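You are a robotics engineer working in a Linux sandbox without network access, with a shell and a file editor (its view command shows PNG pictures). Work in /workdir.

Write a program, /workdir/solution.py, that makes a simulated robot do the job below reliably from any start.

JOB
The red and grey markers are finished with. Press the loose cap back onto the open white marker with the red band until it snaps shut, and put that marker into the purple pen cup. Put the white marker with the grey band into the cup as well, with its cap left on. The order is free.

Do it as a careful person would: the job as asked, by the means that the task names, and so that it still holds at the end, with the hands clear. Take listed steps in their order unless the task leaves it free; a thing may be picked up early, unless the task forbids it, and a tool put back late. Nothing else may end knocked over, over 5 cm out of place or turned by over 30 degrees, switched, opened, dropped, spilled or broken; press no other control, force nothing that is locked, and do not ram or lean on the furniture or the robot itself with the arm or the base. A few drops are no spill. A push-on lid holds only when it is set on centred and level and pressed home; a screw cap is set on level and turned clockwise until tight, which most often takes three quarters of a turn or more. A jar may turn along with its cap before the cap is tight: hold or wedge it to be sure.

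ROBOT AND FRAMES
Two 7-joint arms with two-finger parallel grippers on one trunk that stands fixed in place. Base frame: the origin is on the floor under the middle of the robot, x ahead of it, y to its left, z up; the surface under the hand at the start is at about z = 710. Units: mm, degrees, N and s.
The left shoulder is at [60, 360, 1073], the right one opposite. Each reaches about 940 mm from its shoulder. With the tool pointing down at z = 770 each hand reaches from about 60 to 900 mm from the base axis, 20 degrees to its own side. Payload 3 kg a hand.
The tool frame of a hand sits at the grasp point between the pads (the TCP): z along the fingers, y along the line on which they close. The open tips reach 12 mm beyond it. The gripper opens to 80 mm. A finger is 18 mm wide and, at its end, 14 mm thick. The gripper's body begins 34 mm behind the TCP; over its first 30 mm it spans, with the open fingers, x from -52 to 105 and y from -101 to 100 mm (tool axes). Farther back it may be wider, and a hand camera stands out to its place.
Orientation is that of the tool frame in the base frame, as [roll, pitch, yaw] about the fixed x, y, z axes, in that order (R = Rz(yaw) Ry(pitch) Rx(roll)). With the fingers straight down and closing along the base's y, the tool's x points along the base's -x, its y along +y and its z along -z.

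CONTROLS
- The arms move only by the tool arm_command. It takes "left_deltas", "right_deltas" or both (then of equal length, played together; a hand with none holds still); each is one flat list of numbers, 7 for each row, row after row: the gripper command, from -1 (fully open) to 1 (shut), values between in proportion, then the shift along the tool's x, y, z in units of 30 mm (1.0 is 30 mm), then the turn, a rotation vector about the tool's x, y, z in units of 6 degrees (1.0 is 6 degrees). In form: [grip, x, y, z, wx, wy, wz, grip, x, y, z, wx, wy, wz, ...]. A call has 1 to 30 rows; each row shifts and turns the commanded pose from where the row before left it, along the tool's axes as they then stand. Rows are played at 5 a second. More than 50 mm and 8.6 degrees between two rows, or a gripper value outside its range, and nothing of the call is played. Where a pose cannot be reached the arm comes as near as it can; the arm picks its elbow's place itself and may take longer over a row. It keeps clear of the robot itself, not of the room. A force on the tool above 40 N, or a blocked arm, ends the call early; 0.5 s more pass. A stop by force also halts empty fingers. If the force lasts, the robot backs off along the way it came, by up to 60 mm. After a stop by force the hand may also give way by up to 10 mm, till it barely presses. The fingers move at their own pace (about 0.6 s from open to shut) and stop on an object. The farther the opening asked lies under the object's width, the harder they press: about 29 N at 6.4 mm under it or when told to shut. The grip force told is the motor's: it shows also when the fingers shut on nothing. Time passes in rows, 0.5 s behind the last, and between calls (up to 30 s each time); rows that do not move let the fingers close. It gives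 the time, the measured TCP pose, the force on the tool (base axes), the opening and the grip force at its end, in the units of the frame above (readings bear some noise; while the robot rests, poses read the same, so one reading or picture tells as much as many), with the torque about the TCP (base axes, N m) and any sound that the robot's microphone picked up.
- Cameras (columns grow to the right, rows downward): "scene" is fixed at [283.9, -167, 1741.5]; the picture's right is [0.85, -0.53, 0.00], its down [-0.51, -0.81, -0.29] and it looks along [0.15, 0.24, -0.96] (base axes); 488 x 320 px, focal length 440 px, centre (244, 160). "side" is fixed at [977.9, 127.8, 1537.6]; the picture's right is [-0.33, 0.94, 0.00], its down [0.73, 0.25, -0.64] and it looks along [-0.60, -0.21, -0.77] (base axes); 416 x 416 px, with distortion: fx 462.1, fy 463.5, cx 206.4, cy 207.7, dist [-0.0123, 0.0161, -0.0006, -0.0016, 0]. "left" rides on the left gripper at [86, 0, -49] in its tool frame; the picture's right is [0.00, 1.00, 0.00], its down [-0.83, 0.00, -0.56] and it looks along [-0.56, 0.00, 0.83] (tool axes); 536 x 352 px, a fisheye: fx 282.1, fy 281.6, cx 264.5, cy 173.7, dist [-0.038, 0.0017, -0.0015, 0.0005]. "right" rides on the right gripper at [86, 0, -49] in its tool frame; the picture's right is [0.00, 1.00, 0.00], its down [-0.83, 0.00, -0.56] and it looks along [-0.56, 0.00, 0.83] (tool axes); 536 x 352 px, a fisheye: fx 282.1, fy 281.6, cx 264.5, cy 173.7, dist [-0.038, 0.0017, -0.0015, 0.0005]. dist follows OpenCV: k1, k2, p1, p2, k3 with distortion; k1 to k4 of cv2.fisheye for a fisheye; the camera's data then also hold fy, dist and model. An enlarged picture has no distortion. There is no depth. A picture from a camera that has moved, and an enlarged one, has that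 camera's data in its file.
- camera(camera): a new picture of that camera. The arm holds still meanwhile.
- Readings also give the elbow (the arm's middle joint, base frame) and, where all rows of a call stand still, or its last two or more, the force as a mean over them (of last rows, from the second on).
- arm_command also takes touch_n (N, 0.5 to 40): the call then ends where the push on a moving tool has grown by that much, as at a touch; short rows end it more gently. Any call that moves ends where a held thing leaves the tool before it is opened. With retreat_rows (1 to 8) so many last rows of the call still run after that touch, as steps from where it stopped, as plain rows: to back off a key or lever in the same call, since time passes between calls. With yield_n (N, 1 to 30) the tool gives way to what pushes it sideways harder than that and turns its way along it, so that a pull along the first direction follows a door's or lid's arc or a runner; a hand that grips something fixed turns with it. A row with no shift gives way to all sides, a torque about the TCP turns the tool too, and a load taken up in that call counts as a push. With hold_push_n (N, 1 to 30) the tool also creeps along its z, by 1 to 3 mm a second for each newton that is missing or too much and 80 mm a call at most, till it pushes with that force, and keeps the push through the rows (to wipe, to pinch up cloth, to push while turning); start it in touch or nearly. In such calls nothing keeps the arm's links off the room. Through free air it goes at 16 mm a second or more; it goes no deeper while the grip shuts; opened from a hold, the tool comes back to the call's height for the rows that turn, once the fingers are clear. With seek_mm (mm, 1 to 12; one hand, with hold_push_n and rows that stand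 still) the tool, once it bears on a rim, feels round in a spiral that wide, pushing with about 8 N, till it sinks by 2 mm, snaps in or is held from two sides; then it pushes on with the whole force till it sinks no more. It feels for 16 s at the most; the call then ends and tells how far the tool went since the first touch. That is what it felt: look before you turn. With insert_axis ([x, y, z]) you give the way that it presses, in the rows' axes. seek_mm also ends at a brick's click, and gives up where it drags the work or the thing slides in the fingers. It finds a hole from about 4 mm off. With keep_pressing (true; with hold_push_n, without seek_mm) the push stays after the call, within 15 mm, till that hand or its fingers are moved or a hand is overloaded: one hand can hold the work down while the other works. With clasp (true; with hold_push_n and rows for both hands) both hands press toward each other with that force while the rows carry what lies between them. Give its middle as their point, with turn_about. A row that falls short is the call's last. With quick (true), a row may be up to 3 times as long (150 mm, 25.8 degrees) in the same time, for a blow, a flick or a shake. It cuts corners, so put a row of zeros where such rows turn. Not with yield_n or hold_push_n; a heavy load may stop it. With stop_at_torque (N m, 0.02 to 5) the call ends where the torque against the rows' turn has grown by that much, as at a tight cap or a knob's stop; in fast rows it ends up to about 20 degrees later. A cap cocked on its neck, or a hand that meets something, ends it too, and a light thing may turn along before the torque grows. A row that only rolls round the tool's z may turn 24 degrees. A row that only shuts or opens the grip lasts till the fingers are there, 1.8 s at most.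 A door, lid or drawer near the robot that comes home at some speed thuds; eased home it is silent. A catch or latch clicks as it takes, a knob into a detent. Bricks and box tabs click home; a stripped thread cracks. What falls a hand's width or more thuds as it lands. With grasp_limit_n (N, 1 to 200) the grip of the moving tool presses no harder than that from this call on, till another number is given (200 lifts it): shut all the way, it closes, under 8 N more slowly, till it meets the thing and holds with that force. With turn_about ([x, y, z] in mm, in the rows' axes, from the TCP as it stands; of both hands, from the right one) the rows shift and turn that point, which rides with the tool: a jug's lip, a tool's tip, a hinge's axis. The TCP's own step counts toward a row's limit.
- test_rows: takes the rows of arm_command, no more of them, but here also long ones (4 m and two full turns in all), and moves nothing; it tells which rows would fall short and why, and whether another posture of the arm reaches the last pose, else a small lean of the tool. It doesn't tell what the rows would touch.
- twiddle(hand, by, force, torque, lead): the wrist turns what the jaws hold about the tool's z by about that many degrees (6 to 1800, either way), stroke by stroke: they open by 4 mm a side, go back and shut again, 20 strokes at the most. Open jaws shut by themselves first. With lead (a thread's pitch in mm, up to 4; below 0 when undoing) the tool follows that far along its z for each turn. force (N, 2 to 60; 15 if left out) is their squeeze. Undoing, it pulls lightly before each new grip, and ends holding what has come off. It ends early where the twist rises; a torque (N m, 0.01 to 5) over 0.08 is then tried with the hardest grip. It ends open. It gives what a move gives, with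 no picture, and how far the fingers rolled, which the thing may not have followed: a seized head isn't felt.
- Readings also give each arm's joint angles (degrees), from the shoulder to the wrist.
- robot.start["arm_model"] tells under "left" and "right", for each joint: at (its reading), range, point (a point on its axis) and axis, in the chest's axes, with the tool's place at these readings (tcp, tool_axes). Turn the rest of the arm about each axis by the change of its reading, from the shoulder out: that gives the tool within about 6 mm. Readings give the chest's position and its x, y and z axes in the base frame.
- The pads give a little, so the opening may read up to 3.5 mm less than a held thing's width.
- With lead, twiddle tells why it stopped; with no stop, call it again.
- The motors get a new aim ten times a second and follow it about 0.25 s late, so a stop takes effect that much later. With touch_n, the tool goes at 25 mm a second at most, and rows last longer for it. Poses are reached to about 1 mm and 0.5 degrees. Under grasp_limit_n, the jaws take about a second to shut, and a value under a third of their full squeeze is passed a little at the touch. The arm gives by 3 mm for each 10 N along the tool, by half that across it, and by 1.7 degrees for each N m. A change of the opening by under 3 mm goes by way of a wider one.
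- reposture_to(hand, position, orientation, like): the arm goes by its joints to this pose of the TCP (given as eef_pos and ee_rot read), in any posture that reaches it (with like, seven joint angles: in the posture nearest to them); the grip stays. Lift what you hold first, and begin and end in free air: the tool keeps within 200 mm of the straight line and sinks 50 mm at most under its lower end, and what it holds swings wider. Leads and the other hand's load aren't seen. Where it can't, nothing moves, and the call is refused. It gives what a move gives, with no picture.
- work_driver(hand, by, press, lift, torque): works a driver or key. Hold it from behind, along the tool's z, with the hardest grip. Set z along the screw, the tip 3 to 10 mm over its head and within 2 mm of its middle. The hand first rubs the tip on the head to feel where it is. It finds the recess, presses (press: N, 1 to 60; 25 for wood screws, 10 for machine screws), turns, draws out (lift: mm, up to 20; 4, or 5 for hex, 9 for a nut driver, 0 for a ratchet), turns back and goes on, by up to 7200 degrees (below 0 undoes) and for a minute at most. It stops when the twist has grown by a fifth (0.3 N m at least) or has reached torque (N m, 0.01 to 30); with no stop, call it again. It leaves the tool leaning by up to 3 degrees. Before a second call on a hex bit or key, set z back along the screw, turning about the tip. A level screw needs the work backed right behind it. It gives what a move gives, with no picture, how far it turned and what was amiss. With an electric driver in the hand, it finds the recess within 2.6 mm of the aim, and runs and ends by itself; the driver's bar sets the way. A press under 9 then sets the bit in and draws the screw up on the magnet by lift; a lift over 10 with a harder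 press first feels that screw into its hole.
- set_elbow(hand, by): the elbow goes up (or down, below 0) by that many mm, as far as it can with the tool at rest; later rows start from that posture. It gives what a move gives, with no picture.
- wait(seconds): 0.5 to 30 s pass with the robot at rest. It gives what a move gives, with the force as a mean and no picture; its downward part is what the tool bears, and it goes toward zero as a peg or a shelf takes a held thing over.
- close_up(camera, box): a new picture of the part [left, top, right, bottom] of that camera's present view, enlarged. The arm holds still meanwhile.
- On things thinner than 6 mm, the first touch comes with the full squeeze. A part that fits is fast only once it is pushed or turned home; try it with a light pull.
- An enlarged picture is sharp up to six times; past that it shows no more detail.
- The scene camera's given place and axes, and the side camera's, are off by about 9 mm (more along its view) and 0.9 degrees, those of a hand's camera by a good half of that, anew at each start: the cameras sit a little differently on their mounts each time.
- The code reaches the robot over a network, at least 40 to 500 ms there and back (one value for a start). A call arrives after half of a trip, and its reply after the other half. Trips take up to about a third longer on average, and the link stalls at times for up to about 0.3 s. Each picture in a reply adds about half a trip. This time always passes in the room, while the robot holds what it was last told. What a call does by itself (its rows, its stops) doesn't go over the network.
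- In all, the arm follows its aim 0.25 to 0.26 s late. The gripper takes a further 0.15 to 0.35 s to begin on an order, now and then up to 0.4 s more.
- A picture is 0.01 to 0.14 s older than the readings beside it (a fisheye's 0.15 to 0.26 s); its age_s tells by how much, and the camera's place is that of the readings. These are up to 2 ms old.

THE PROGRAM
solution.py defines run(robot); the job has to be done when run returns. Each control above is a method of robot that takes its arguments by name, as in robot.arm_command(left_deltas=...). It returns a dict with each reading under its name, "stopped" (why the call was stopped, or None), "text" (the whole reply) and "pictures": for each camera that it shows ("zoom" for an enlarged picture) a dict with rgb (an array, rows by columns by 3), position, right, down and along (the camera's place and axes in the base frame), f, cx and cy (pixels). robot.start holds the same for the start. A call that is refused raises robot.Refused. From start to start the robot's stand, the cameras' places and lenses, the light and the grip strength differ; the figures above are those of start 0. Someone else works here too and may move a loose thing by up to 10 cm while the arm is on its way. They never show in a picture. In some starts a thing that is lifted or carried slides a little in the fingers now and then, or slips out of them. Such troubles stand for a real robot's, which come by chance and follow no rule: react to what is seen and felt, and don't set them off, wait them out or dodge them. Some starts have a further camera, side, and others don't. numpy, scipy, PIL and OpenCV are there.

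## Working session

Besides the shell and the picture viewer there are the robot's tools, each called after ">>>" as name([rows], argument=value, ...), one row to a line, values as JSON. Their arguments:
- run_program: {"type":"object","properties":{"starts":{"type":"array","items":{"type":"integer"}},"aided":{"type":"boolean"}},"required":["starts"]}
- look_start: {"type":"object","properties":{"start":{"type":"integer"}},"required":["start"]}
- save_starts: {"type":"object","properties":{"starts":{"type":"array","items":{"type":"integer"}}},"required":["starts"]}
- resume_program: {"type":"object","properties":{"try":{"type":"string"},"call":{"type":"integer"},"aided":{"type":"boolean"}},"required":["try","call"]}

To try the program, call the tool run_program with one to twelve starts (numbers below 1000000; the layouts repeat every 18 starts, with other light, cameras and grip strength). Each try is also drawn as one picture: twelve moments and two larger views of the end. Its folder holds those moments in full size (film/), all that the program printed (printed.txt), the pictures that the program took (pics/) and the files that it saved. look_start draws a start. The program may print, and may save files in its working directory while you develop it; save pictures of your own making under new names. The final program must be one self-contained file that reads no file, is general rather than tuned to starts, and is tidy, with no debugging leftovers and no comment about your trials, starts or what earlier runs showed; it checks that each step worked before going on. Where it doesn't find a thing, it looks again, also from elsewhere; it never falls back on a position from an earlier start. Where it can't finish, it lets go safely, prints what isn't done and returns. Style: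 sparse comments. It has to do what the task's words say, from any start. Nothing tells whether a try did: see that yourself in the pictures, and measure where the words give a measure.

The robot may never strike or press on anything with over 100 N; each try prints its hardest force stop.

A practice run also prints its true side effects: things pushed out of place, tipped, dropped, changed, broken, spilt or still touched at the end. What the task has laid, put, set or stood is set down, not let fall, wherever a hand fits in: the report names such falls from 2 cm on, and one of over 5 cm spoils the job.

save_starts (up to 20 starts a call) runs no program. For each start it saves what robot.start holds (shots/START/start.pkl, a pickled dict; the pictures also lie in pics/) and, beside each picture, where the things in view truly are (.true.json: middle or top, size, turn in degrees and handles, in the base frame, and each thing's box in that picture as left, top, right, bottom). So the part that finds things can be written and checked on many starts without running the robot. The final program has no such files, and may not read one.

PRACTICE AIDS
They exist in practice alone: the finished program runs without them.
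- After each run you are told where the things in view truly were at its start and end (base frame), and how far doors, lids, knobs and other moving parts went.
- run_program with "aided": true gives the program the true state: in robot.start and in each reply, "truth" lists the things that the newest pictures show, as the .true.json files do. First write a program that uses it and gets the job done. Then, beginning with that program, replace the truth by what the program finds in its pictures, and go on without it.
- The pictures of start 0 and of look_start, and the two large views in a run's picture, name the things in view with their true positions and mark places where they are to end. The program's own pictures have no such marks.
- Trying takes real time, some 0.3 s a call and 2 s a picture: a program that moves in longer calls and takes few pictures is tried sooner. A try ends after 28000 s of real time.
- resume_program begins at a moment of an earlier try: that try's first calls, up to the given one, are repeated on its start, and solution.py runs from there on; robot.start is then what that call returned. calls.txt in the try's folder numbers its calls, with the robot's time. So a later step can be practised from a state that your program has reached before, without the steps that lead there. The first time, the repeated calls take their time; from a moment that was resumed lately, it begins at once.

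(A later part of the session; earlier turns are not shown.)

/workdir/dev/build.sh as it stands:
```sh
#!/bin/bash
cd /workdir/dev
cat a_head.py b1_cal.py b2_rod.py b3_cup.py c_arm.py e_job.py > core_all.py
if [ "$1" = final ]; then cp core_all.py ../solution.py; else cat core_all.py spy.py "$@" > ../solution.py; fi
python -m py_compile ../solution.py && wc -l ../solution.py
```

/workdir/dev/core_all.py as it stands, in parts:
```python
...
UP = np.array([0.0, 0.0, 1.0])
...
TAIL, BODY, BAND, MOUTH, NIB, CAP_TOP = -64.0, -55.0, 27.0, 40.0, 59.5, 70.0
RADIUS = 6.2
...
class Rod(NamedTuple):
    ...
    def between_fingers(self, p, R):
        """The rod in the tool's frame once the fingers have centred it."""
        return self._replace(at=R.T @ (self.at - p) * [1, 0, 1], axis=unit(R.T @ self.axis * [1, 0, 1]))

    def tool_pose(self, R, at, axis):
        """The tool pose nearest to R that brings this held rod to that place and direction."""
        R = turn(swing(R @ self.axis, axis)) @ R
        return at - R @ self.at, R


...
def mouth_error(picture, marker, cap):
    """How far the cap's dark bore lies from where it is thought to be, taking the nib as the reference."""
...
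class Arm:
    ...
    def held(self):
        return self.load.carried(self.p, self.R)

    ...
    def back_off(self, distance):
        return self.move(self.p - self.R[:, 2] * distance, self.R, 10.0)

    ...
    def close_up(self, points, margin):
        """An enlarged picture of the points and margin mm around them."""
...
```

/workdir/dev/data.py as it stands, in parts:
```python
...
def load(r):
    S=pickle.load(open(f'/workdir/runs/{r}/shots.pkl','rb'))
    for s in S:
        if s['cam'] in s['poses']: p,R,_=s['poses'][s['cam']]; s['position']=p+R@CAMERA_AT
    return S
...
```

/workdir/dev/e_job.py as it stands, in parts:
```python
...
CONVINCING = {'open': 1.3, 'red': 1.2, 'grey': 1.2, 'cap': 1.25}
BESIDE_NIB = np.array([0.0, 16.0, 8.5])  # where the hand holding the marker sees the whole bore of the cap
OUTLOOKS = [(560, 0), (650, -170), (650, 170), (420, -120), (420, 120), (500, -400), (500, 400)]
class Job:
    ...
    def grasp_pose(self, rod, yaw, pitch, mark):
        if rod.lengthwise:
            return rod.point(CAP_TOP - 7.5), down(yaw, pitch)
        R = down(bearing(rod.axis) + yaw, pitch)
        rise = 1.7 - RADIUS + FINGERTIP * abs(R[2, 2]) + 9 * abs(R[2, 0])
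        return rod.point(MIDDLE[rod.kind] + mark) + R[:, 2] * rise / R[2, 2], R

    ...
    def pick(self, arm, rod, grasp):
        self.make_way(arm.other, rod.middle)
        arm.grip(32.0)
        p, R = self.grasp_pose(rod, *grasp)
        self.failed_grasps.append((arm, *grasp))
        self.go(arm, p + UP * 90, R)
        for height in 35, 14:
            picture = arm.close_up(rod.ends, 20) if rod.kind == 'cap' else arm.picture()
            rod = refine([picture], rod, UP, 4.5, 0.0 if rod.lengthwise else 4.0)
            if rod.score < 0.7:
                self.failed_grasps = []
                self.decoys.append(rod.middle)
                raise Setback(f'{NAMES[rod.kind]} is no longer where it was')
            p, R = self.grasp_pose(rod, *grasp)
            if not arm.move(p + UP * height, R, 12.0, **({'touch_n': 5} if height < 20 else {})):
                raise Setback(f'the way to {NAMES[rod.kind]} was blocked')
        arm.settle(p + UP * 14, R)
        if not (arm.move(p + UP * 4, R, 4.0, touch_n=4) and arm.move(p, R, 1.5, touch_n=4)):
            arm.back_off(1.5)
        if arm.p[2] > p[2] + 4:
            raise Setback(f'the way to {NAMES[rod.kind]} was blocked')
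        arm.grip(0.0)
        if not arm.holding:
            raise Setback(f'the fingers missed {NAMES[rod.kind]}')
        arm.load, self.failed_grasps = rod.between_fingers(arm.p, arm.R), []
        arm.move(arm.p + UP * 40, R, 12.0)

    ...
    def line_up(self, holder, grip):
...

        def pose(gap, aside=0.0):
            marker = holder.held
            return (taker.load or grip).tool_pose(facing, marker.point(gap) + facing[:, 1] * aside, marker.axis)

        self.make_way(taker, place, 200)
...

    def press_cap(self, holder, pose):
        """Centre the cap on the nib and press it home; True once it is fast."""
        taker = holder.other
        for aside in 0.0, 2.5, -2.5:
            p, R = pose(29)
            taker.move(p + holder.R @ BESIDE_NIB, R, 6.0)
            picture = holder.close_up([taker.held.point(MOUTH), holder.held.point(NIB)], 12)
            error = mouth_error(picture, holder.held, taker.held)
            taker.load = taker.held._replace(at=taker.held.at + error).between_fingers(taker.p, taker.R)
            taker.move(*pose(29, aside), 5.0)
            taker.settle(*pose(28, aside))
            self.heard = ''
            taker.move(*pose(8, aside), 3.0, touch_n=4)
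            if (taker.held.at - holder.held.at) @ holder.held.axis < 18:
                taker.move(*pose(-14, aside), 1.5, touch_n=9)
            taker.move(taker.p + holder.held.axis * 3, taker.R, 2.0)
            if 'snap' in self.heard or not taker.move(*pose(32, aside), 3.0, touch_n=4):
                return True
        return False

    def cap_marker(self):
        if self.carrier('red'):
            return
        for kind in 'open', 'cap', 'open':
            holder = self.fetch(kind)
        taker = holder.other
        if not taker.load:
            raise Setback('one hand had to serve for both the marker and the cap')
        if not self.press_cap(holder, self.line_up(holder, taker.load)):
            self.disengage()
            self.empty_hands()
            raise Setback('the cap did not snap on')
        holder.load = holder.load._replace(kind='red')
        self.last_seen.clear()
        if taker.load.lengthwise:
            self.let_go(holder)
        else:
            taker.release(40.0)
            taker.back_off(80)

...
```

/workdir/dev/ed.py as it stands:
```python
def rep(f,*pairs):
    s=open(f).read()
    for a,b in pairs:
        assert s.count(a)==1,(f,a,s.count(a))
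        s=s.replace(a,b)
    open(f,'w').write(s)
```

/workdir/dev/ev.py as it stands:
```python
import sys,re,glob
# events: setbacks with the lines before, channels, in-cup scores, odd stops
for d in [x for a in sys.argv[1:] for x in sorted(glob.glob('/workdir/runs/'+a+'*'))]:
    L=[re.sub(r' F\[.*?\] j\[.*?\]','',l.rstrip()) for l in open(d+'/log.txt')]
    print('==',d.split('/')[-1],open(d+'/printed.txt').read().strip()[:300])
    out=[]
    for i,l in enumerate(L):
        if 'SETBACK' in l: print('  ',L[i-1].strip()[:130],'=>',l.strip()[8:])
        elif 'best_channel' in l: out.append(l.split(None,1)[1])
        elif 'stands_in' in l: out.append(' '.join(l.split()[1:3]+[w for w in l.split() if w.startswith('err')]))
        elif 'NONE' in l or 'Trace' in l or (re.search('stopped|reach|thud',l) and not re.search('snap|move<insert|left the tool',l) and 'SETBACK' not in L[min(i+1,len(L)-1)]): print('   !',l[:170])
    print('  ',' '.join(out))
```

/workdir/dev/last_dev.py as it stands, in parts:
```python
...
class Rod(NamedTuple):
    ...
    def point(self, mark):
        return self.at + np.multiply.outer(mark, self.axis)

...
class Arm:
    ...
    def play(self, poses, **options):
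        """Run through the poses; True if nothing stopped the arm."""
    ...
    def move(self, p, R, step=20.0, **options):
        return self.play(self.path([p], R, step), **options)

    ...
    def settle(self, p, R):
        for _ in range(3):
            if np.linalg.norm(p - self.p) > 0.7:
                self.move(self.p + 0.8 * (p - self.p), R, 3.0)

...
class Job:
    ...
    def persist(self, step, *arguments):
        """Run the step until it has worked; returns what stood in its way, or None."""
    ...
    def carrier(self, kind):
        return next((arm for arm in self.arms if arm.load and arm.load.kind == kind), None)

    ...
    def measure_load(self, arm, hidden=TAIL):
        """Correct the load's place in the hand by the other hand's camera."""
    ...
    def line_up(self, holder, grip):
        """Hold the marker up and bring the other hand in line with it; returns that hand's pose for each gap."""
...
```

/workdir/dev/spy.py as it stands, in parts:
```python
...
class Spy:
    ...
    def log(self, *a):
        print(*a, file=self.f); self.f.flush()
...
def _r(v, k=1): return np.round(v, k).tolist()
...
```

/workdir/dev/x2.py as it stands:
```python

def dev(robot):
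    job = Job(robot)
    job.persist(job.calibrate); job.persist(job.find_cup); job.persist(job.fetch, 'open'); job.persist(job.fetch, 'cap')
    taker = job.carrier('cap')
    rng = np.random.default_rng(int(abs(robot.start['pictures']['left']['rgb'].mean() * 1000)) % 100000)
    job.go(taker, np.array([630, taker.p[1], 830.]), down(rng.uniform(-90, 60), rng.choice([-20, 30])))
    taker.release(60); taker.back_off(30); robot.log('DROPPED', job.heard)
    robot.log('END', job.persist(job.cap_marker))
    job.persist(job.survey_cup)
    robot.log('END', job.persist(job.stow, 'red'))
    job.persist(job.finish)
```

```bash
cd /workdir/dev && cat > x3.py <<'E'

def dev(robot):
    job = Job(robot)
    job.persist(job.calibrate); job.persist(job.find_cup)
    for k in 'open', 'cap', 'open': job.persist(job.fetch, k)
    holder = job.carrier('open'); taker = holder.other
    pose = job.line_up(holder, taker.load)
    def at(gap, a, b):
        p, R = pose(gap); return p + R @ [a, b, 0], R
    def off():
        p, R = pose(0); return _r(R.T @ (taker.p - p))
    for a, b in [(0, 0), (2.8, 0), (-2.8, 0), (0, 2.8), (0, -2.8), (4.2, 0), (-4.2, 0), (0, 4.2), (0, -4.2), (0, 0)]:
        taker.move(*at(29, a, b), 4.0); taker.settle(*at(28, a, b)); out = [off()]
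        job.heard = ''
        ok = taker.move(*at(8, a, b), 3.0, touch_n=3); out += [ok, off()]
        for k in range(2):
            if ok or 'snap' in job.heard: break
            t = job.state['time']
            taker.play([(taker.p, taker.R)] * 5, hold_push_n=8, seek_mm=4, insert_axis=[0, 0, 1])
            out += [f"seek {job.state['time'] - t:.0f}s", job.state['stopped'][28:52] if job.state['stopped'] else None, off(), job.heard]
        if 'snap' in job.heard:
            taker.move(*pose(12), 2.0)
        taker.move(*pose(44), 4.0)
        old = holder.load
        job.measure_load(holder, 10.0)
        T = robot.T
        robot.log('TOL', a, b, *out, 'load', _r(holder.load.point(55) - old.point(55)), 'cap', _r(taker.R.T @ (T.get('red marker cap', taker.p) - taker.p)))
E
./build.sh x3.py
```

```text
1186 ../solution.py
```

>>> run_program(starts=[47,50], aided=true)

```text
start 47: the program ran to its end; ended at 299 s after 146 calls; force stops 0; side effects: marker red is still touched; marker red/cap is still touched; picture: runs/024_start47/film.png
truly, at the start (base frame, mm): red marker middle [681.0, -131.0, 716.0], turned -127.0 degrees; pen cup middle [432.0, 111.0, 759.0], turned -90.0 degrees; grey marker middle [330.0, -34.0, 716.0], turned -92.0 degrees; lilac marker cap middle [465.0, 131.0, 820.0], turned -154.0 degrees; mint green marker cap middle [451.0, 123.0, 823.0], turned -139.0 degrees; pine green marker cap middle [463.0, 91.0, 826.0], turned 106.0 degrees; salmon marker cap middle [451.0, 80.0, 829.0], turned 79.0 degrees; yellow marker cap middle [438.0, 72.0, 825.0], turned 84.0 degrees; light blue marker cap middle [396.0, 117.0, 831.0], turned 27.0 degrees; turquoise marker cap middle [423.0, 74.0, 825.0],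 turned 101.0 degrees; pine green marker middle [456.0, 109.0, 775.0], turned 106.0 degrees; orchid pink marker cap middle [403.0, 87.0, 819.0], turned 62.0 degrees; striped drawing middle [402.0, -226.0, 711.0]; salmon marker middle [455.0, 94.0, 777.0], turned 79.0 degrees; lilac marker middle [443.0, 118.0, 772.0], turned -154.0 degrees; yellow marker middle [442.0, 93.0, 775.0], turned 84.0 degrees
truly, at the end (base frame, mm): red marker middle [603.0, -305.0, 775.0], turned -89.0 degrees; pen cup middle [432.0, 111.0, 759.0], turned -90.0 degrees; grey marker middle [330.0, -34.0, 716.0], turned -92.0 degrees; red marker cap middle [605.0, -228.0, 840.0], turned -90.0 degrees; striped drawing middle [402.0, -226.0, 711.0]; rose pink marker cap middle [503.0, -61.0, 716.0], turned 101.0 degrees; emerald green marker cap middle [517.0, -53.0, 716.0], turned 103.0 degrees; peach marker cap middle [486.0, -42.0, 716.0], turned 103.0 degrees; cornflower blue marker cap middle [474.0, -47.0, 716.0], turned 31.0 degrees; mauve marker cap middle [463.0, -54.0, 716.0], turned 148.0 degrees; rose pink marker middle [492.0, -7.0, 716.0], turned 103.0 degrees; emerald green marker middle [505.0, 1.0, 716.0], turned 101.0 degrees; peach marker middle [475.0, 11.0, 716.0], turned 101.0 degrees; cornflower blue marker middle [462.0, 6.0, 716.0], turned 23.0 degrees; mauve marker middle [450.0, -1.0, 716.0], turned 166.0 degrees; grey marker cap middle [331.0, -89.0, 716.0], turned -92.0 degrees

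start 50: the program ran to its end; ended at 320 s after 158 calls; force stops 0; side effects: marker red is still touched; marker red/cap is still touched; picture: runs/024_start50/film.png
truly, at the start (base frame, mm): red marker middle [681.0, -181.0, 716.0], turned -127.0 degrees; pen cup middle [432.0, 61.0, 759.0], turned -90.0 degrees; grey marker middle [330.0, -84.0, 716.0], turned -92.0 degrees; lilac marker cap middle [465.0, 81.0, 820.0], turned -154.0 degrees; mint green marker cap middle [451.0, 73.0, 823.0], turned -139.0 degrees; pine green marker cap middle [463.0, 41.0, 826.0], turned 106.0 degrees; salmon marker cap middle [451.0, 30.0, 829.0], turned 79.0 degrees; light blue marker cap middle [396.0, 67.0, 831.0], turned 27.0 degrees; yellow marker cap middle [438.0, 22.0, 825.0], turned 84.0 degrees; turquoise marker cap middle [423.0, 24.0, 825.0], turned 101.0 degrees; orchid pink marker cap middle [403.0, 37.0, 819.0], turned 62.0 degrees; pine green marker middle [456.0, 59.0, 775.0], turned 106.0 degrees; salmon marker middle [455.0, 44.0, 777.0], turned 79.0 degrees; lilac marker middle [443.0, 68.0, 772.0], turned -154.0 degrees; yellow marker middle [442.0, 43.0, 775.0], turned 84.0 degrees; mint green marker middle [435.0, 57.0, 774.0], turned -139.0 degrees
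truly, at the end (base frame, mm): red marker middle [603.0, -314.0, 771.0], turned -91.0 degrees; pen cup middle [432.0, 61.0, 759.0], turned -90.0 degrees; grey marker middle [330.0, -84.0, 716.0], turned -92.0 degrees; red marker cap middle [608.0, -245.0, 838.0], turned -90.0 degrees; emerald green marker cap middle [517.0, -103.0, 716.0], turned 103.0 degrees; rose pink marker cap middle [503.0, -111.0, 716.0], turned 101.0 degrees; striped drawing middle [402.0, -276.0, 711.0]; peach marker cap middle [486.0, -92.0, 716.0], turned 103.0 degrees; cornflower blue marker cap middle [474.0, -97.0, 716.0], turned 31.0 degrees; mauve marker cap middle [463.0, -104.0, 716.0], turned 148.0 degrees; rose pink marker middle [492.0, -57.0, 716.0], turned 103.0 degrees; emerald green marker middle [505.0, -49.0, 716.0], turned 101.0 degrees; peach marker middle [475.0, -39.0, 716.0], turned 101.0 degrees; cornflower blue marker middle [462.0, -44.0, 716.0], turned 23.0 degrees; mauve marker middle [450.0, -51.0, 716.0], turned 166.0 degrees; salmon marker cap middle [451.0, 30.0, 829.0], turned 79.0 degrees
```

```bash
cd /workdir && grep -h "TOL\|SETB\|Trace" runs/024_*/log.txt | sed 's/, /,/g' | cut -c1-260
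```

```text
  SETBACK the open red marker is no longer where it was
TOL 0 0 [-0.2,-0.6,-27.4] True [0.1,0.2,-8.4] load [1.7,0.0,1.1] cap [-0.4,0.2,6.9]
TOL 2.8 0 [2.9,0.2,-28.2] True [2.2,-0.3,-8.4] load [0.2,0.0,-1.0] cap [-0.6,0.3,6.8]
TOL -2.8 0 [-3.0,-0.5,-27.9] False [-1.8,0.4,-13.9] seek 7s : it sank and bears agai [0.7,0.7,1.8] snap load [0.2,0.0,-0.0] cap [-0.8,0.2,7.2]
TOL 0 2.8 [0.1,2.5,-27.7] False [-0.1,2.6,-14.1] seek 3s : it sank and bears agai [0.8,1.0,1.7] snap load [-0.3,-0.0,-0.1] cap [-0.1,0.3,7.2]
TOL 0 -2.8 [-0.6,-2.9,-28.3] False [0.3,-1.7,-13.5] seek 4s : it sank and bears agai [0.7,0.2,2.2] snap load [0.4,0.0,0.1] cap [-0.3,-0.2,6.9]
TOL 4.2 0 [3.8,-0.3,-28.3] False [3.4,0.5,-14.4] seek 5s : it sank and bears agai [0.8,0.4,1.3] snap load [0.0,-0.0,0.2] cap [-0.7,-0.1,7.6]
TOL -4.2 0 [-3.5,-0.6,-27.8] False [-5.1,-0.5,-22.4] seek 9s : it sank and bears agai [-8.3,-3.1,-4.1]  seek 17s None [-9.0,-1.7,-3.8]  load [0.8,0.0,1.3] cap [-0.8,-0.2,7.4]
TOL 0 4.2 [0.0,4.6,-27.7] False [-0.3,2.7,-18.4] seek 10s : it sank and bears agai [0.8,0.0,0.9] snap load [-0.3,0.0,0.3] cap [-0.4,0.2,7.4]
TOL 0 -4.2 [0.3,-4.5,-27.8] False [-0.7,-5.0,-22.5] seek 3s : it sank and bears agai [-0.4,-2.7,-14.4]  seek 6s : it sank and bears agai [0.8,-0.3,1.5] snap load [-0.8,-0.0,-0.1] cap [-0.8,-0.1,7.7]
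TOL 0 0 [0.1,-0.4,-27.5] True [0.2,-0.5,-8.4] load [0.4,0.0,-0.3] cap [0.2,-0.3,6.8]
  SETBACK the loose cap slipped out
TOL 0 0 [-0.1,-0.0,-27.5] False [-0.4,-0.2,-15.2] seek 9s : it sank and bears agai [2.0,-0.6,0.7] snap load [-0.0,0.0,-0.4] cap [-1.5,-0.2,8.6]
TOL 2.8 0 [2.6,0.1,-28.8] True [2.4,0.0,-7.2] load [0.4,0.0,-0.4] cap [-2.1,-0.3,7.9]
TOL -2.8 0 [-3.1,-0.1,-27.9] False [-2.4,0.6,-23.7] seek 7s : it sank and bears agai [-5.7,0.8,-15.2]  seek 4s : it sank and bears agai [-7.3,1.5,0.7]  load [-0.4,0.0,0.6] cap [-1.3,-0.3,8.1]
TOL 0 2.8 [-0.2,2.6,-27.9] False [-0.5,2.4,-23.1] seek 9s : it sank and bears agai [2.3,0.1,0.9] snap load [0.2,0.0,0.2] cap [-1.8,-0.1,8.8]
TOL 0 -2.8 [-0.4,-3.6,-28.0] False [-0.4,-2.7,-22.5] seek 3s : it sank and bears agai [-0.3,-1.2,-15.2]  seek 6s : it sank and bears agai [2.3,-0.5,0.6] snap load [-0.0,0.0,-0.4] cap [-1.3,0.1,8.4]
TOL 4.2 0 [4.2,0.5,-28.4] True [2.4,0.5,-8.5] load [-0.2,-0.0,0.2] cap [-1.8,-0.7,10.0]
TOL -4.2 0 [-4.1,0.4,-28.2] False [-4.2,-1.1,-24.6] seek 4s : it sank and bears agai [-5.9,0.8,-16.4]  seek 4s : it sank and bears agai [-7.4,1.0,-0.5]  load [-0.2,0.0,0.0] cap [-1.7,0.3,10.4]
TOL 0 4.2 [-0.3,4.0,-27.8] False [0.7,2.9,-23.8] seek 10s : it sank and bears agai [2.3,0.4,-0.7] snap load [0.0,0.0,0.7] cap [-1.2,0.4,9.9]
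TOL 0 -4.2 [0.0,-4.6,-27.9] False [0.4,-4.5,-24.3] seek 11s : it sank and bears agai [2.1,-0.9,-0.6] snap load [0.6,-0.0,-1.2] cap [-0.9,0.0,10.5]
TOL 0 0 [0.0,-0.3,-27.8] True [1.1,0.2,-8.9] load [-0.2,0.0,-0.6] cap [-1.5,0.4,9.6]
```

```bash
cd /workdir && awk '/^5[0-9] /{p=1} /^62 /{p=0} p' runs/022_start48/log.txt | cut -c1-200; grep -h fit_mounts runs/022_*/log.txt; grep -B1 "grip<pick" runs/02[12]_*/log.txt | grep "move<pick\|back_off<pick" | grep ",72[0-9]\]" | awk '{print $5,$7}' | tr '\n' ';'
```

```text
50 90s grip<pick<fetch<cap_marker r [652,-169,1003] w32.4 F[0.2,0.4,0.6] j[4,34,16,78,-1,93,19]
51 92s travel<pick<fetch<cap_marker r [682,-182,814] w32.4 F[-0.3,-0.7,0.3] j[2,39,15,104,-14,39,8]
52 92s picture<pick<fetch<cap_marker r [682,-182,814] w32.4
    refine open 1.66 [681.0,-181.0,715.0] [0.95,0.3,0.0] moved[0.4,-0.1,0.0] 0.4d 
53 94s move<pick<fetch<cap_marker r [679,-182,757] w32.4 F[0.1,0.2,-0.5] j[4,45,13,103,-16,34,10]
54 94s picture<pick<fetch<cap_marker r [679,-182,757] w32.4
    refine open 1.56 [681.0,-181.0,715.0] [0.95,0.3,0.0] moved[0.5,0.2,0.0] 0.0d 
55 96s move<pick<fetch<cap_marker r [682,-181,737] w32.4 F[0.2,0.7,0.3] j[4,48,12,101,-17,32,9]
56 97s move<settle<pick<fetch r [681,-181,737] w32.4 F[-0.1,0.1,-0.2] j[4,48,12,101,-17,33,9]
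57 99s move<pick<fetch<cap_marker r [681,-182,728] w32.4 F[0.2,-0.4,-0.8] j[4,49,12,100,-17,32,9]
58 100s move<pick<fetch<cap_marker r [682,-181,722] w32.5 F[-0.8,-0.1,0.3] j[5,50,11,100,-17,31,9]
59 102s grip<pick<fetch<cap_marker r [682,-180,722] w24.4 F[0.5,0.0,0.4] j[5,50,12,100,-17,31,9] stopped in row 1 (right hand): the force on the tool passed its limit at 40 N (the readings are from af
60 103s grip<pick<fetch<cap_marker r [682,-180,722] w11.6 F[0.0,0.9,0.2] j[5,50,12,100,-17,31,9]
61 105s move<pick<fetch<cap_marker r [682,-181,762] w11.6 F[0.1,0.4,-0.9] j[4,45,13,102,-16,35,9]
    fit_mounts [[1.5,0.8,6.8],[2.2,0.3,9.3]] 709.8 7.8s
    fit_mounts [[-1.8,1.9,-0.1],[-1.8,-6.2,11.4]] 710.2 9.0s
    fit_mounts [[2.5,-4.5,0.7],[0.5,-1.4,-2.6]] 709.8 8.2s
    fit_mounts [[-2.3,0.6,-2.7],[1.7,5.6,-4.1]] 709.2 7.4s
    fit_mounts [[-0.0,1.6,1.2],[-1.3,-1.7,0.3]] 709.2 8.1s
    fit_mounts [[1.7,0.9,-1.9],[-0.7,-6.3,7.6]] 709.9 6.9s
[615,-111,723] F[0.5,0.3,1.5];[331,-34,723] F[0.2,-0.1,-0.9];[628,-146,724] F[0.5,0.7,-0.5];[331,-84,724] F[-0.1,0.0,-0.1];[680,-81,724] F[0.0,-0.4,0.5];[331,15,725] F[-0.7,-0.1,-0.5];[679,-132,724] F[-1.3,-0.5,-0.3];[657,-324,724] F[-0.3,-1.3,-0.2];[331,-31,724] F[-0.3,0.2,0.4];[680,-182,725] F[-1.1,-0.1,-0.2];[330,-85,725] F[-0.5,0.1,0.3];[680,-131,725] F[0.8,-0.2,1.1];[676,-133,725] F[0.0,-1.2,0.2];[675,-215,725] F[-0.1,-0.4,-0.2];[659,-283,724] F[0.4,-0.1,0.0];[330,-34,725] F[0.4,0.7,-0.1];[681,-132,724] F[0.6,0.3,-0.2];[331,-34,723] F[-0.5,0.4,-0.5];[682,-179,724] F[-0.4,0.5,-0.2];[622,123,724] F[0.5,0.3,-0.2];[331,-83,725] F[0.8,-0.5,0.3];[682,-131,723] F[0.3,-0.2,-0.7];[329,-33,724] F[0.0,-0.9,-0.1];[682,-181,722] F[-0.8,-0.1,0.3];[678,-210,723] F[0.2,0.0,0.1];[330,-84,723] F[0.9,0.1,-0.2];[681,-133,723] F[-0.5,0.3,0.2];[711,-322,723] F[-0.2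,0.8,-0.9];[333,-34,724] F[0.6,-0.1,0.4];[567,-120,724] F[-1.1,1.1,-0.4];[680,-181,724] F[-0.4,0.6,-1.0];[330,-86,724] F[-0.1,-0.2,-0.2];
```

```bash
cd /workdir/dev && python - <<'E'
from ed import rep
s=open('e_job.py').read()
a=s.index("    def press_cap(self"); b=s.index("    def cap_marker(self")
s=s[:a]+'''    def press_cap(self, holder, pose):
        """Centre the cap on the nib, feel it over the neck and press it home; True once it has snapped."""
        taker = holder.other

        def gap():
            return (taker.held.at - holder.held.at) @ holder.held.axis

        for aside in 0.0, 4.0, -4.0:
            p, R = pose(29)
            taker.move(p + holder.R @ BESIDE_NIB, R, 6.0)
            picture = holder.close_up([taker.held.point(MOUTH), holder.held.point(NIB)], 12)
            error = mouth_error(picture, holder.held, taker.held)
            taker.load = taker.held._replace(at=taker.held.at + error).between_fingers(taker.p, taker.R)
            offset = np.cross(R[:, 1], holder.held.axis) * (0.0 if error.any() else aside)
            p, R = pose(28)
            taker.move(p + offset, R, 5.0)
            taker.settle(p + offset, R)
            self.heard = ''
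            taker.move(p + offset - holder.held.axis * 26, R, 3.0, touch_n=3)
            for _ in range(3):
                taker.play([(taker.p, taker.R)] * 5, hold_push_n=12, seek_mm=4, insert_axis=(-taker.load.axis).tolist())
                if 'snap' in self.heard:
                    return True
                if gap() < 6:
                    break
            taker.move(taker.p + holder.held.axis * (30 - gap()), taker.R, 4.0)
            self.measure_load(holder, hidden=10.0)
        return False

'''+s[b:]
open('e_job.py','w').write(s)
rep('e_job.py',
("rise = 1.7 - RADIUS", "rise = 2.0 - RADIUS"),
("""        if not (arm.move(p + UP * 4, R, 4.0, touch_n=4) and arm.move(p, R, 1.5, touch_n=4)):
            arm.back_off(1.5)
""", """        free = arm.move(p + UP * 4, R, 4.0, touch_n=4) and arm.move(p, R, 1.5, touch_n=4)
        if not free or arm.p[2] < p[2] - 0.6:
            arm.back_off(1.2)
"""),
("[0.0, 16.0, 8.5]", "[0.0, 16.0, 5.0]"),
("""        def pose(gap, aside=0.0):
            marker = holder.held
            return (taker.load or grip).tool_pose(facing, marker.point(gap) + facing[:, 1] * aside, marker.axis)
""", """        def pose(gap):
            return (taker.load or grip).tool_pose(facing, holder.held.point(gap), holder.held.axis)
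"""))
E
./build.sh x2.py; awk 'length>120{print NR": "length}' core_all.py
```

```text
1180 ../solution.py
```

```bash
cd /workdir/dev && python - <<'E'
from ed import rep
rep('e_job.py',
("""            taker.move(taker.p + holder.held.axis * (30 - gap()), taker.R, 4.0)
            self.measure_load(holder, hidden=10.0)
""", """            taker.move(taker.p + holder.held.axis * (30 - gap()), taker.R, 4.0)
"""))
E
./build.sh x2.py
```

```text
1179 ../solution.py
```

>>> run_program(starts=[19,22,46,40,38], aided=true)

```text
start 19: the program ran to its end; ended at 334 s after 167 calls; force stops 0; side effects: none; picture: runs/025_start19/film.png
truly, at the start (base frame, mm): red marker middle [681.0, -131.0, 716.0], turned -127.0 degrees; pen cup middle [432.0, 111.0, 759.0], turned -90.0 degrees; grey marker middle [330.0, -34.0, 716.0], turned -92.0 degrees; lilac marker cap middle [465.0, 131.0, 820.0], turned -154.0 degrees; mint green marker cap middle [451.0, 123.0, 823.0], turned -139.0 degrees; pine green marker cap middle [463.0, 90.0, 826.0], turned 106.0 degrees; salmon marker cap middle [451.0, 80.0, 829.0], turned 79.0 degrees; light blue marker cap middle [397.0, 117.0, 831.0], turned 27.0 degrees; yellow marker cap middle [438.0, 72.0, 825.0], turned 84.0 degrees; turquoise marker cap middle [423.0, 74.0, 825.0], turned 101.0 degrees; pine green marker middle [456.0, 109.0, 775.0], turned 106.0 degrees; orchid pink marker cap middle [403.0, 87.0, 819.0], turned 62.0 degrees; salmon marker middle [455.0, 94.0, 777.0], turned 79.0 degrees; lilac marker middle [443.0, 118.0, 772.0], turned -154.0 degrees; yellow marker middle [442.0, 93.0, 775.0], turned 84.0 degrees; mint green marker middle [435.0, 107.0, 774.0], turned -139.0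 degrees
truly, at the end (base frame, mm): red marker middle [444.0, 136.0, 778.0], turned -119.0 degrees; pen cup middle [432.0, 111.0, 759.0], turned -90.0 degrees; grey marker middle [330.0, -34.0, 716.0], turned -92.0 degrees; red marker cap middle [449.0, 144.0, 831.0], turned -79.0 degrees; striped drawing middle [402.0, -227.0, 711.0]; lilac marker cap middle [465.0, 131.0, 820.0], turned -153.0 degrees; mint green marker cap middle [453.0, 122.0, 823.0], turned -140.0 degrees
truly, parts that move: table drawer slides from 0 (shut) to 300 (open) mm: 0 at the start, 0 to 0 on the way, 0 at the end

start 22: the program ran to its end; ended at 280 s after 152 calls; force stops 0; side effects: none; picture: runs/025_start22/film.png
truly, at the start (base frame, mm): red marker middle [681.0, -131.0, 716.0], turned -127.0 degrees; pen cup middle [432.0, 111.0, 759.0], turned -90.0 degrees; grey marker middle [330.0, -34.0, 716.0], turned -92.0 degrees; lilac marker cap middle [465.0, 131.0, 820.0], turned -154.0 degrees; mint green marker cap middle [451.0, 123.0, 823.0], turned -139.0 degrees; pine green marker cap middle [463.0, 90.0, 826.0], turned 106.0 degrees; salmon marker cap middle [451.0, 80.0, 829.0], turned 79.0 degrees; yellow marker cap middle [438.0, 72.0, 825.0], turned 84.0 degrees; light blue marker cap middle [397.0, 117.0, 831.0], turned 27.0 degrees; turquoise marker cap middle [423.0, 74.0, 825.0], turned 101.0 degrees; orchid pink marker cap middle [403.0, 87.0, 819.0], turned 62.0 degrees; pine green marker middle [456.0, 109.0, 775.0], turned 106.0 degrees; salmon marker middle [455.0, 94.0, 777.0], turned 79.0 degrees; rose pink marker cap middle [503.0, -61.0, 716.0], turned 101.0 degrees; emerald green marker cap middle [517.0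, -53.0, 716.0], turned 103.0 degrees; lilac marker middle [443.0, 118.0, 772.0], turned -154.0 degrees
truly, at the end (base frame, mm): red marker middle [440.0, 136.0, 777.0], turned -103.0 degrees; pen cup middle [432.0, 111.0, 759.0], turned -90.0 degrees; grey marker middle [330.0, -34.0, 716.0], turned -92.0 degrees; red marker cap middle [443.0, 148.0, 830.0], turned -6.0 degrees; striped drawing middle [402.0, -227.0, 711.0]; lilac marker cap middle [465.0, 131.0, 820.0], turned -153.0 degrees; mint green marker cap middle [451.0, 123.0, 823.0], turned -139.0 degrees; light blue marker cap middle [397.0, 116.0, 831.0], turned 37.0 degrees
truly, parts that move: table drawer slides from 0 (shut) to 300 (open) mm: 0 at the start, 0 to 0 on the way, 0 at the end

start 46: the program ran to its end; ended at 289 s after 154 calls; force stops 0; side effects: none; picture: runs/025_start46/film.png
truly, at the start (base frame, mm): red marker middle [681.0, -181.0, 716.0], turned -127.0 degrees; pen cup middle [432.0, 61.0, 759.0], turned -90.0 degrees; grey marker middle [330.0, -84.0, 716.0], turned -92.0 degrees; lilac marker cap middle [465.0, 81.0, 820.0], turned -154.0 degrees; pine green marker cap middle [463.0, 41.0, 826.0], turned 106.0 degrees; mint green marker cap middle [451.0, 73.0, 823.0], turned -139.0 degrees; salmon marker cap middle [451.0, 30.0, 829.0], turned 79.0 degrees; yellow marker cap middle [438.0, 22.0, 825.0], turned 84.0 degrees; light blue marker cap middle [396.0, 67.0, 831.0], turned 27.0 degrees; turquoise marker cap middle [423.0, 24.0, 825.0], turned 101.0 degrees; orchid pink marker cap middle [403.0, 37.0, 819.0], turned 62.0 degrees; pine green marker middle [456.0, 59.0, 775.0], turned 106.0 degrees; salmon marker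 middle [455.0, 44.0, 777.0], turned 79.0 degrees; lilac marker middle [443.0, 68.0, 772.0], turned -154.0 degrees; yellow marker middle [442.0, 43.0, 775.0], turned 84.0 degrees; mint green marker middle [435.0, 57.0, 774.0], turned -139.0 degrees
truly, at the end (base frame, mm): red marker middle [437.0, 87.0, 778.0], turned -100.0 degrees; pen cup middle [432.0, 61.0, 759.0], turned -90.0 degrees; grey marker middle [330.0, -84.0, 716.0], turned -92.0 degrees; striped drawing middle [402.0, -276.0, 711.0]
truly, parts that move: table drawer slides from 0 (shut) to 300 (open) mm: 0 at the start, 0 to 0 on the way, 0 at the end

start 40: the program ran to its end; ended at 285 s after 152 calls; force stops 0; side effects: none; picture: runs/025_start40/film.png
truly, at the start (base frame, mm): red marker middle [681.0, -131.0, 716.0], turned -127.0 degrees; pen cup middle [432.0, 111.0, 759.0], turned -90.0 degrees; grey marker middle [330.0, -34.0, 716.0], turned -92.0 degrees; lilac marker cap middle [465.0, 131.0, 820.0], turned -154.0 degrees; mint green marker cap middle [451.0, 123.0, 823.0], turned -139.0 degrees; pine green marker cap middle [463.0, 90.0, 826.0], turned 106.0 degrees; salmon marker cap middle [451.0, 80.0, 829.0], turned 79.0 degrees; yellow marker cap middle [438.0, 72.0, 825.0], turned 84.0 degrees; light blue marker cap middle [397.0, 117.0, 831.0], turned 27.0 degrees; turquoise marker cap middle [423.0, 74.0, 825.0], turned 101.0 degrees; orchid pink marker cap middle [403.0, 87.0, 819.0], turned 62.0 degrees; pine green marker middle [456.0, 109.0, 775.0], turned 106.0 degrees; salmon marker middle [455.0, 94.0, 777.0], turned 79.0 degrees; lilac marker middle [443.0, 118.0, 772.0], turned -154.0 degrees; yellow marker middle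 [442.0, 93.0, 775.0], turned 84.0 degrees; mint green marker middle [435.0, 107.0, 774.0], turned -139.0 degrees
truly, at the end (base frame, mm): red marker middle [442.0, 136.0, 778.0], turned -111.0 degrees; pen cup middle [432.0, 111.0, 759.0], turned -90.0 degrees; grey marker middle [330.0, -34.0, 716.0], turned -92.0 degrees; red marker cap middle [446.0, 146.0, 831.0], turned -69.0 degrees; striped drawing middle [402.0, -227.0, 711.0]; lilac marker cap middle [465.0, 131.0, 820.0], turned -153.0 degrees; mint green marker cap middle [451.0, 123.0, 823.0], turned -139.0 degrees; light blue marker cap middle [397.0, 116.0, 831.0], turned 36.0 degrees
truly, parts that move: table drawer slides from 0 (shut) to 300 (open) mm: 0 at the start, 0 to 0 on the way, 0 at the end

start 38: the program ran to its end; ended at 287 s after 163 calls; force stops 0; side effects: none; picture: runs/025_start38/film.png
truly, at the start (base frame, mm): red marker middle [681.0, -181.0, 716.0], turned -127.0 degrees; pen cup middle [432.0, 61.0, 759.0], turned -90.0 degrees; grey marker middle [330.0, -84.0, 716.0], turned -92.0 degrees; lilac marker cap middle [465.0, 81.0, 820.0], turned -154.0 degrees; mint green marker cap middle [451.0, 73.0, 823.0], turned -139.0 degrees; pine green marker cap middle [463.0, 40.0, 826.0], turned 106.0 degrees; salmon marker cap middle [451.0, 30.0, 829.0], turned 79.0 degrees; light blue marker cap middle [396.0, 67.0, 831.0], turned 27.0 degrees; yellow marker cap middle [438.0, 22.0, 825.0], turned 84.0 degrees; turquoise marker cap middle [423.0, 24.0, 825.0], turned 101.0 degrees; orchid pink marker cap middle [403.0, 37.0, 819.0], turned 62.0 degrees; pine green marker middle [456.0, 59.0, 775.0], turned 106.0 degrees; salmon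 marker middle [455.0, 44.0, 777.0], turned 79.0 degrees; lilac marker middle [443.0, 68.0, 772.0], turned -154.0 degrees; yellow marker middle [442.0, 43.0, 775.0], turned 84.0 degrees; mint green marker middle [435.0, 57.0, 774.0], turned -139.0 degrees
truly, at the end (base frame, mm): red marker middle [439.0, 86.0, 777.0], turned -105.0 degrees; pen cup middle [432.0, 61.0, 759.0], turned -90.0 degrees; grey marker middle [330.0, -84.0, 716.0], turned -92.0 degrees; striped drawing middle [402.0, -277.0, 711.0]
```

```bash
cd /workdir/dev; python ev.py 025_ | grep -v "thud" | cut -c1-230; for r in ../runs/025_*; do echo "$(basename $r): $(grep -A1 'measure_load<line_up' $r/log.txt | grep refine | awk '{print $2,$3,$6,$7,$8}' | head -1) $(grep mouth $r/log.txt | tr -d ' \n') $(grep -c '^[0-9]* [0-9]*s press_cap' $r/log.txt) seeks"; grep '^[0-9]* [0-9]*s press_cap' $r/log.txt | sed -e 's/ j\[[^]]*\]//' | cut -c1-170; done
```

```text
== 025_start19 
   refine open -0.06 [679.0,-137.0,716.0] [0.96,0.29,0.0] err[-55.5,69.0,0.3] moved[-1.6,-5.6,0.0] 0.5d => the open red marker is no longer where it was
   [3.0,15.0] [12.3,26.3] red 0.64 err[-5.2,-10.7,-5.7]
== 025_start22 
   [6.0,12.0] [7.5,28.0] red 0.71 err[-3.8,-1.9,-2.7]
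== 025_start38 
   ! 104 185s move<back_off<cap_marker<dev l [573,-203,1084] w39.7 left hand out of reach, approached as far as the arm can: row 10 (row 10: joint 6, 7 at its end (1 is at the
   [3.0,12.0] [7.5,28.0] red 0.66 err[-3.1,-2.1,-2.7]
== 025_start40 
   [6.0,15.0] [9.9,27.3] red 0.66 err[-4.6,-3.2,-3.6]
== 025_start46 
   ! 96 182s move<back_off<cap_marker<dev l [577,-213,1080] w39.5 left hand out of reach, approached as far as the arm can: row 9 (row 9: joint 6, 7 at its end (1 is at the sh
   [6.0,12.0] [5.0,28.6] red 0.69 err[4.5,2.7,-2.5]
025_start19: open 1.44 err[2.4,7.0,-0.2] moved[2.6,7.0,0.3] 6.3d mouth_error[0.2,0.2,0.0] 1 seeks
105 216s press_cap<cap_marker<dev l [595,-273,1083] w11.8 F[-0.7,-0.4,1.3] the left tool went since the first touch: [-2.3, -1.1, 0.0] heard: snap stopped in row 5 (left 
025_start22: open 1.50 err[1.9,3.9,0.1] moved[1.6,4.4,1.3] 3.7d mouth_error[0.3,-0.1,-0.0] 1 seeks
93 173s press_cap<cap_marker<dev l [598,-261,1085] w11.6 F[-0.6,0.8,1.1] the left tool went since the first touch: [-0.3, 0.0, -2.5] heard: snap stopped in row 5 (left ha
025_start38: open 1.45 err[0.5,1.5,1.7] moved[0.6,1.8,0.7] 0.7d mouth_error[-0.0,-0.0,-0.0] 1 seeks
102 181s press_cap<cap_marker<dev l [596,-272,1084] w11.8 F[1.0,-0.5,1.6] the left tool went since the first touch: [-0.2, -0.8, -1.8] heard: snap stopped in row 5 (left 
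025_start40: open 1.25 err[0.7,1.8,-0.1] moved[1.0,2.8,0.0] 1.9d mouth_error[-0.6,-1.6,-0.1] 1 seeks
91 175s press_cap<cap_marker<dev l [597,-271,1081] w11.7 F[-1.0,-1.6,1.4] the left tool went since the first touch: [0.1, -1.1, -2.4] heard: snap stopped in row 5 (left h
025_start46: open 1.35 err[-1.0,-2.5,0.2] moved[-0.6,-1.8,-0.4] 2.7d mouth_error[0.0,0.0,-0.0] 1 seeks
94 178s press_cap<cap_marker<dev l [598,-274,1082] w11.7 F[0.6,0.6,2.5] the left tool went since the first touch: [0.6, -0.1, -1.9] heard: snap stopped in row 5 (left han
```

```bash
cd /workdir/dev && ./build.sh
```

```text
1167 ../solution.py
```

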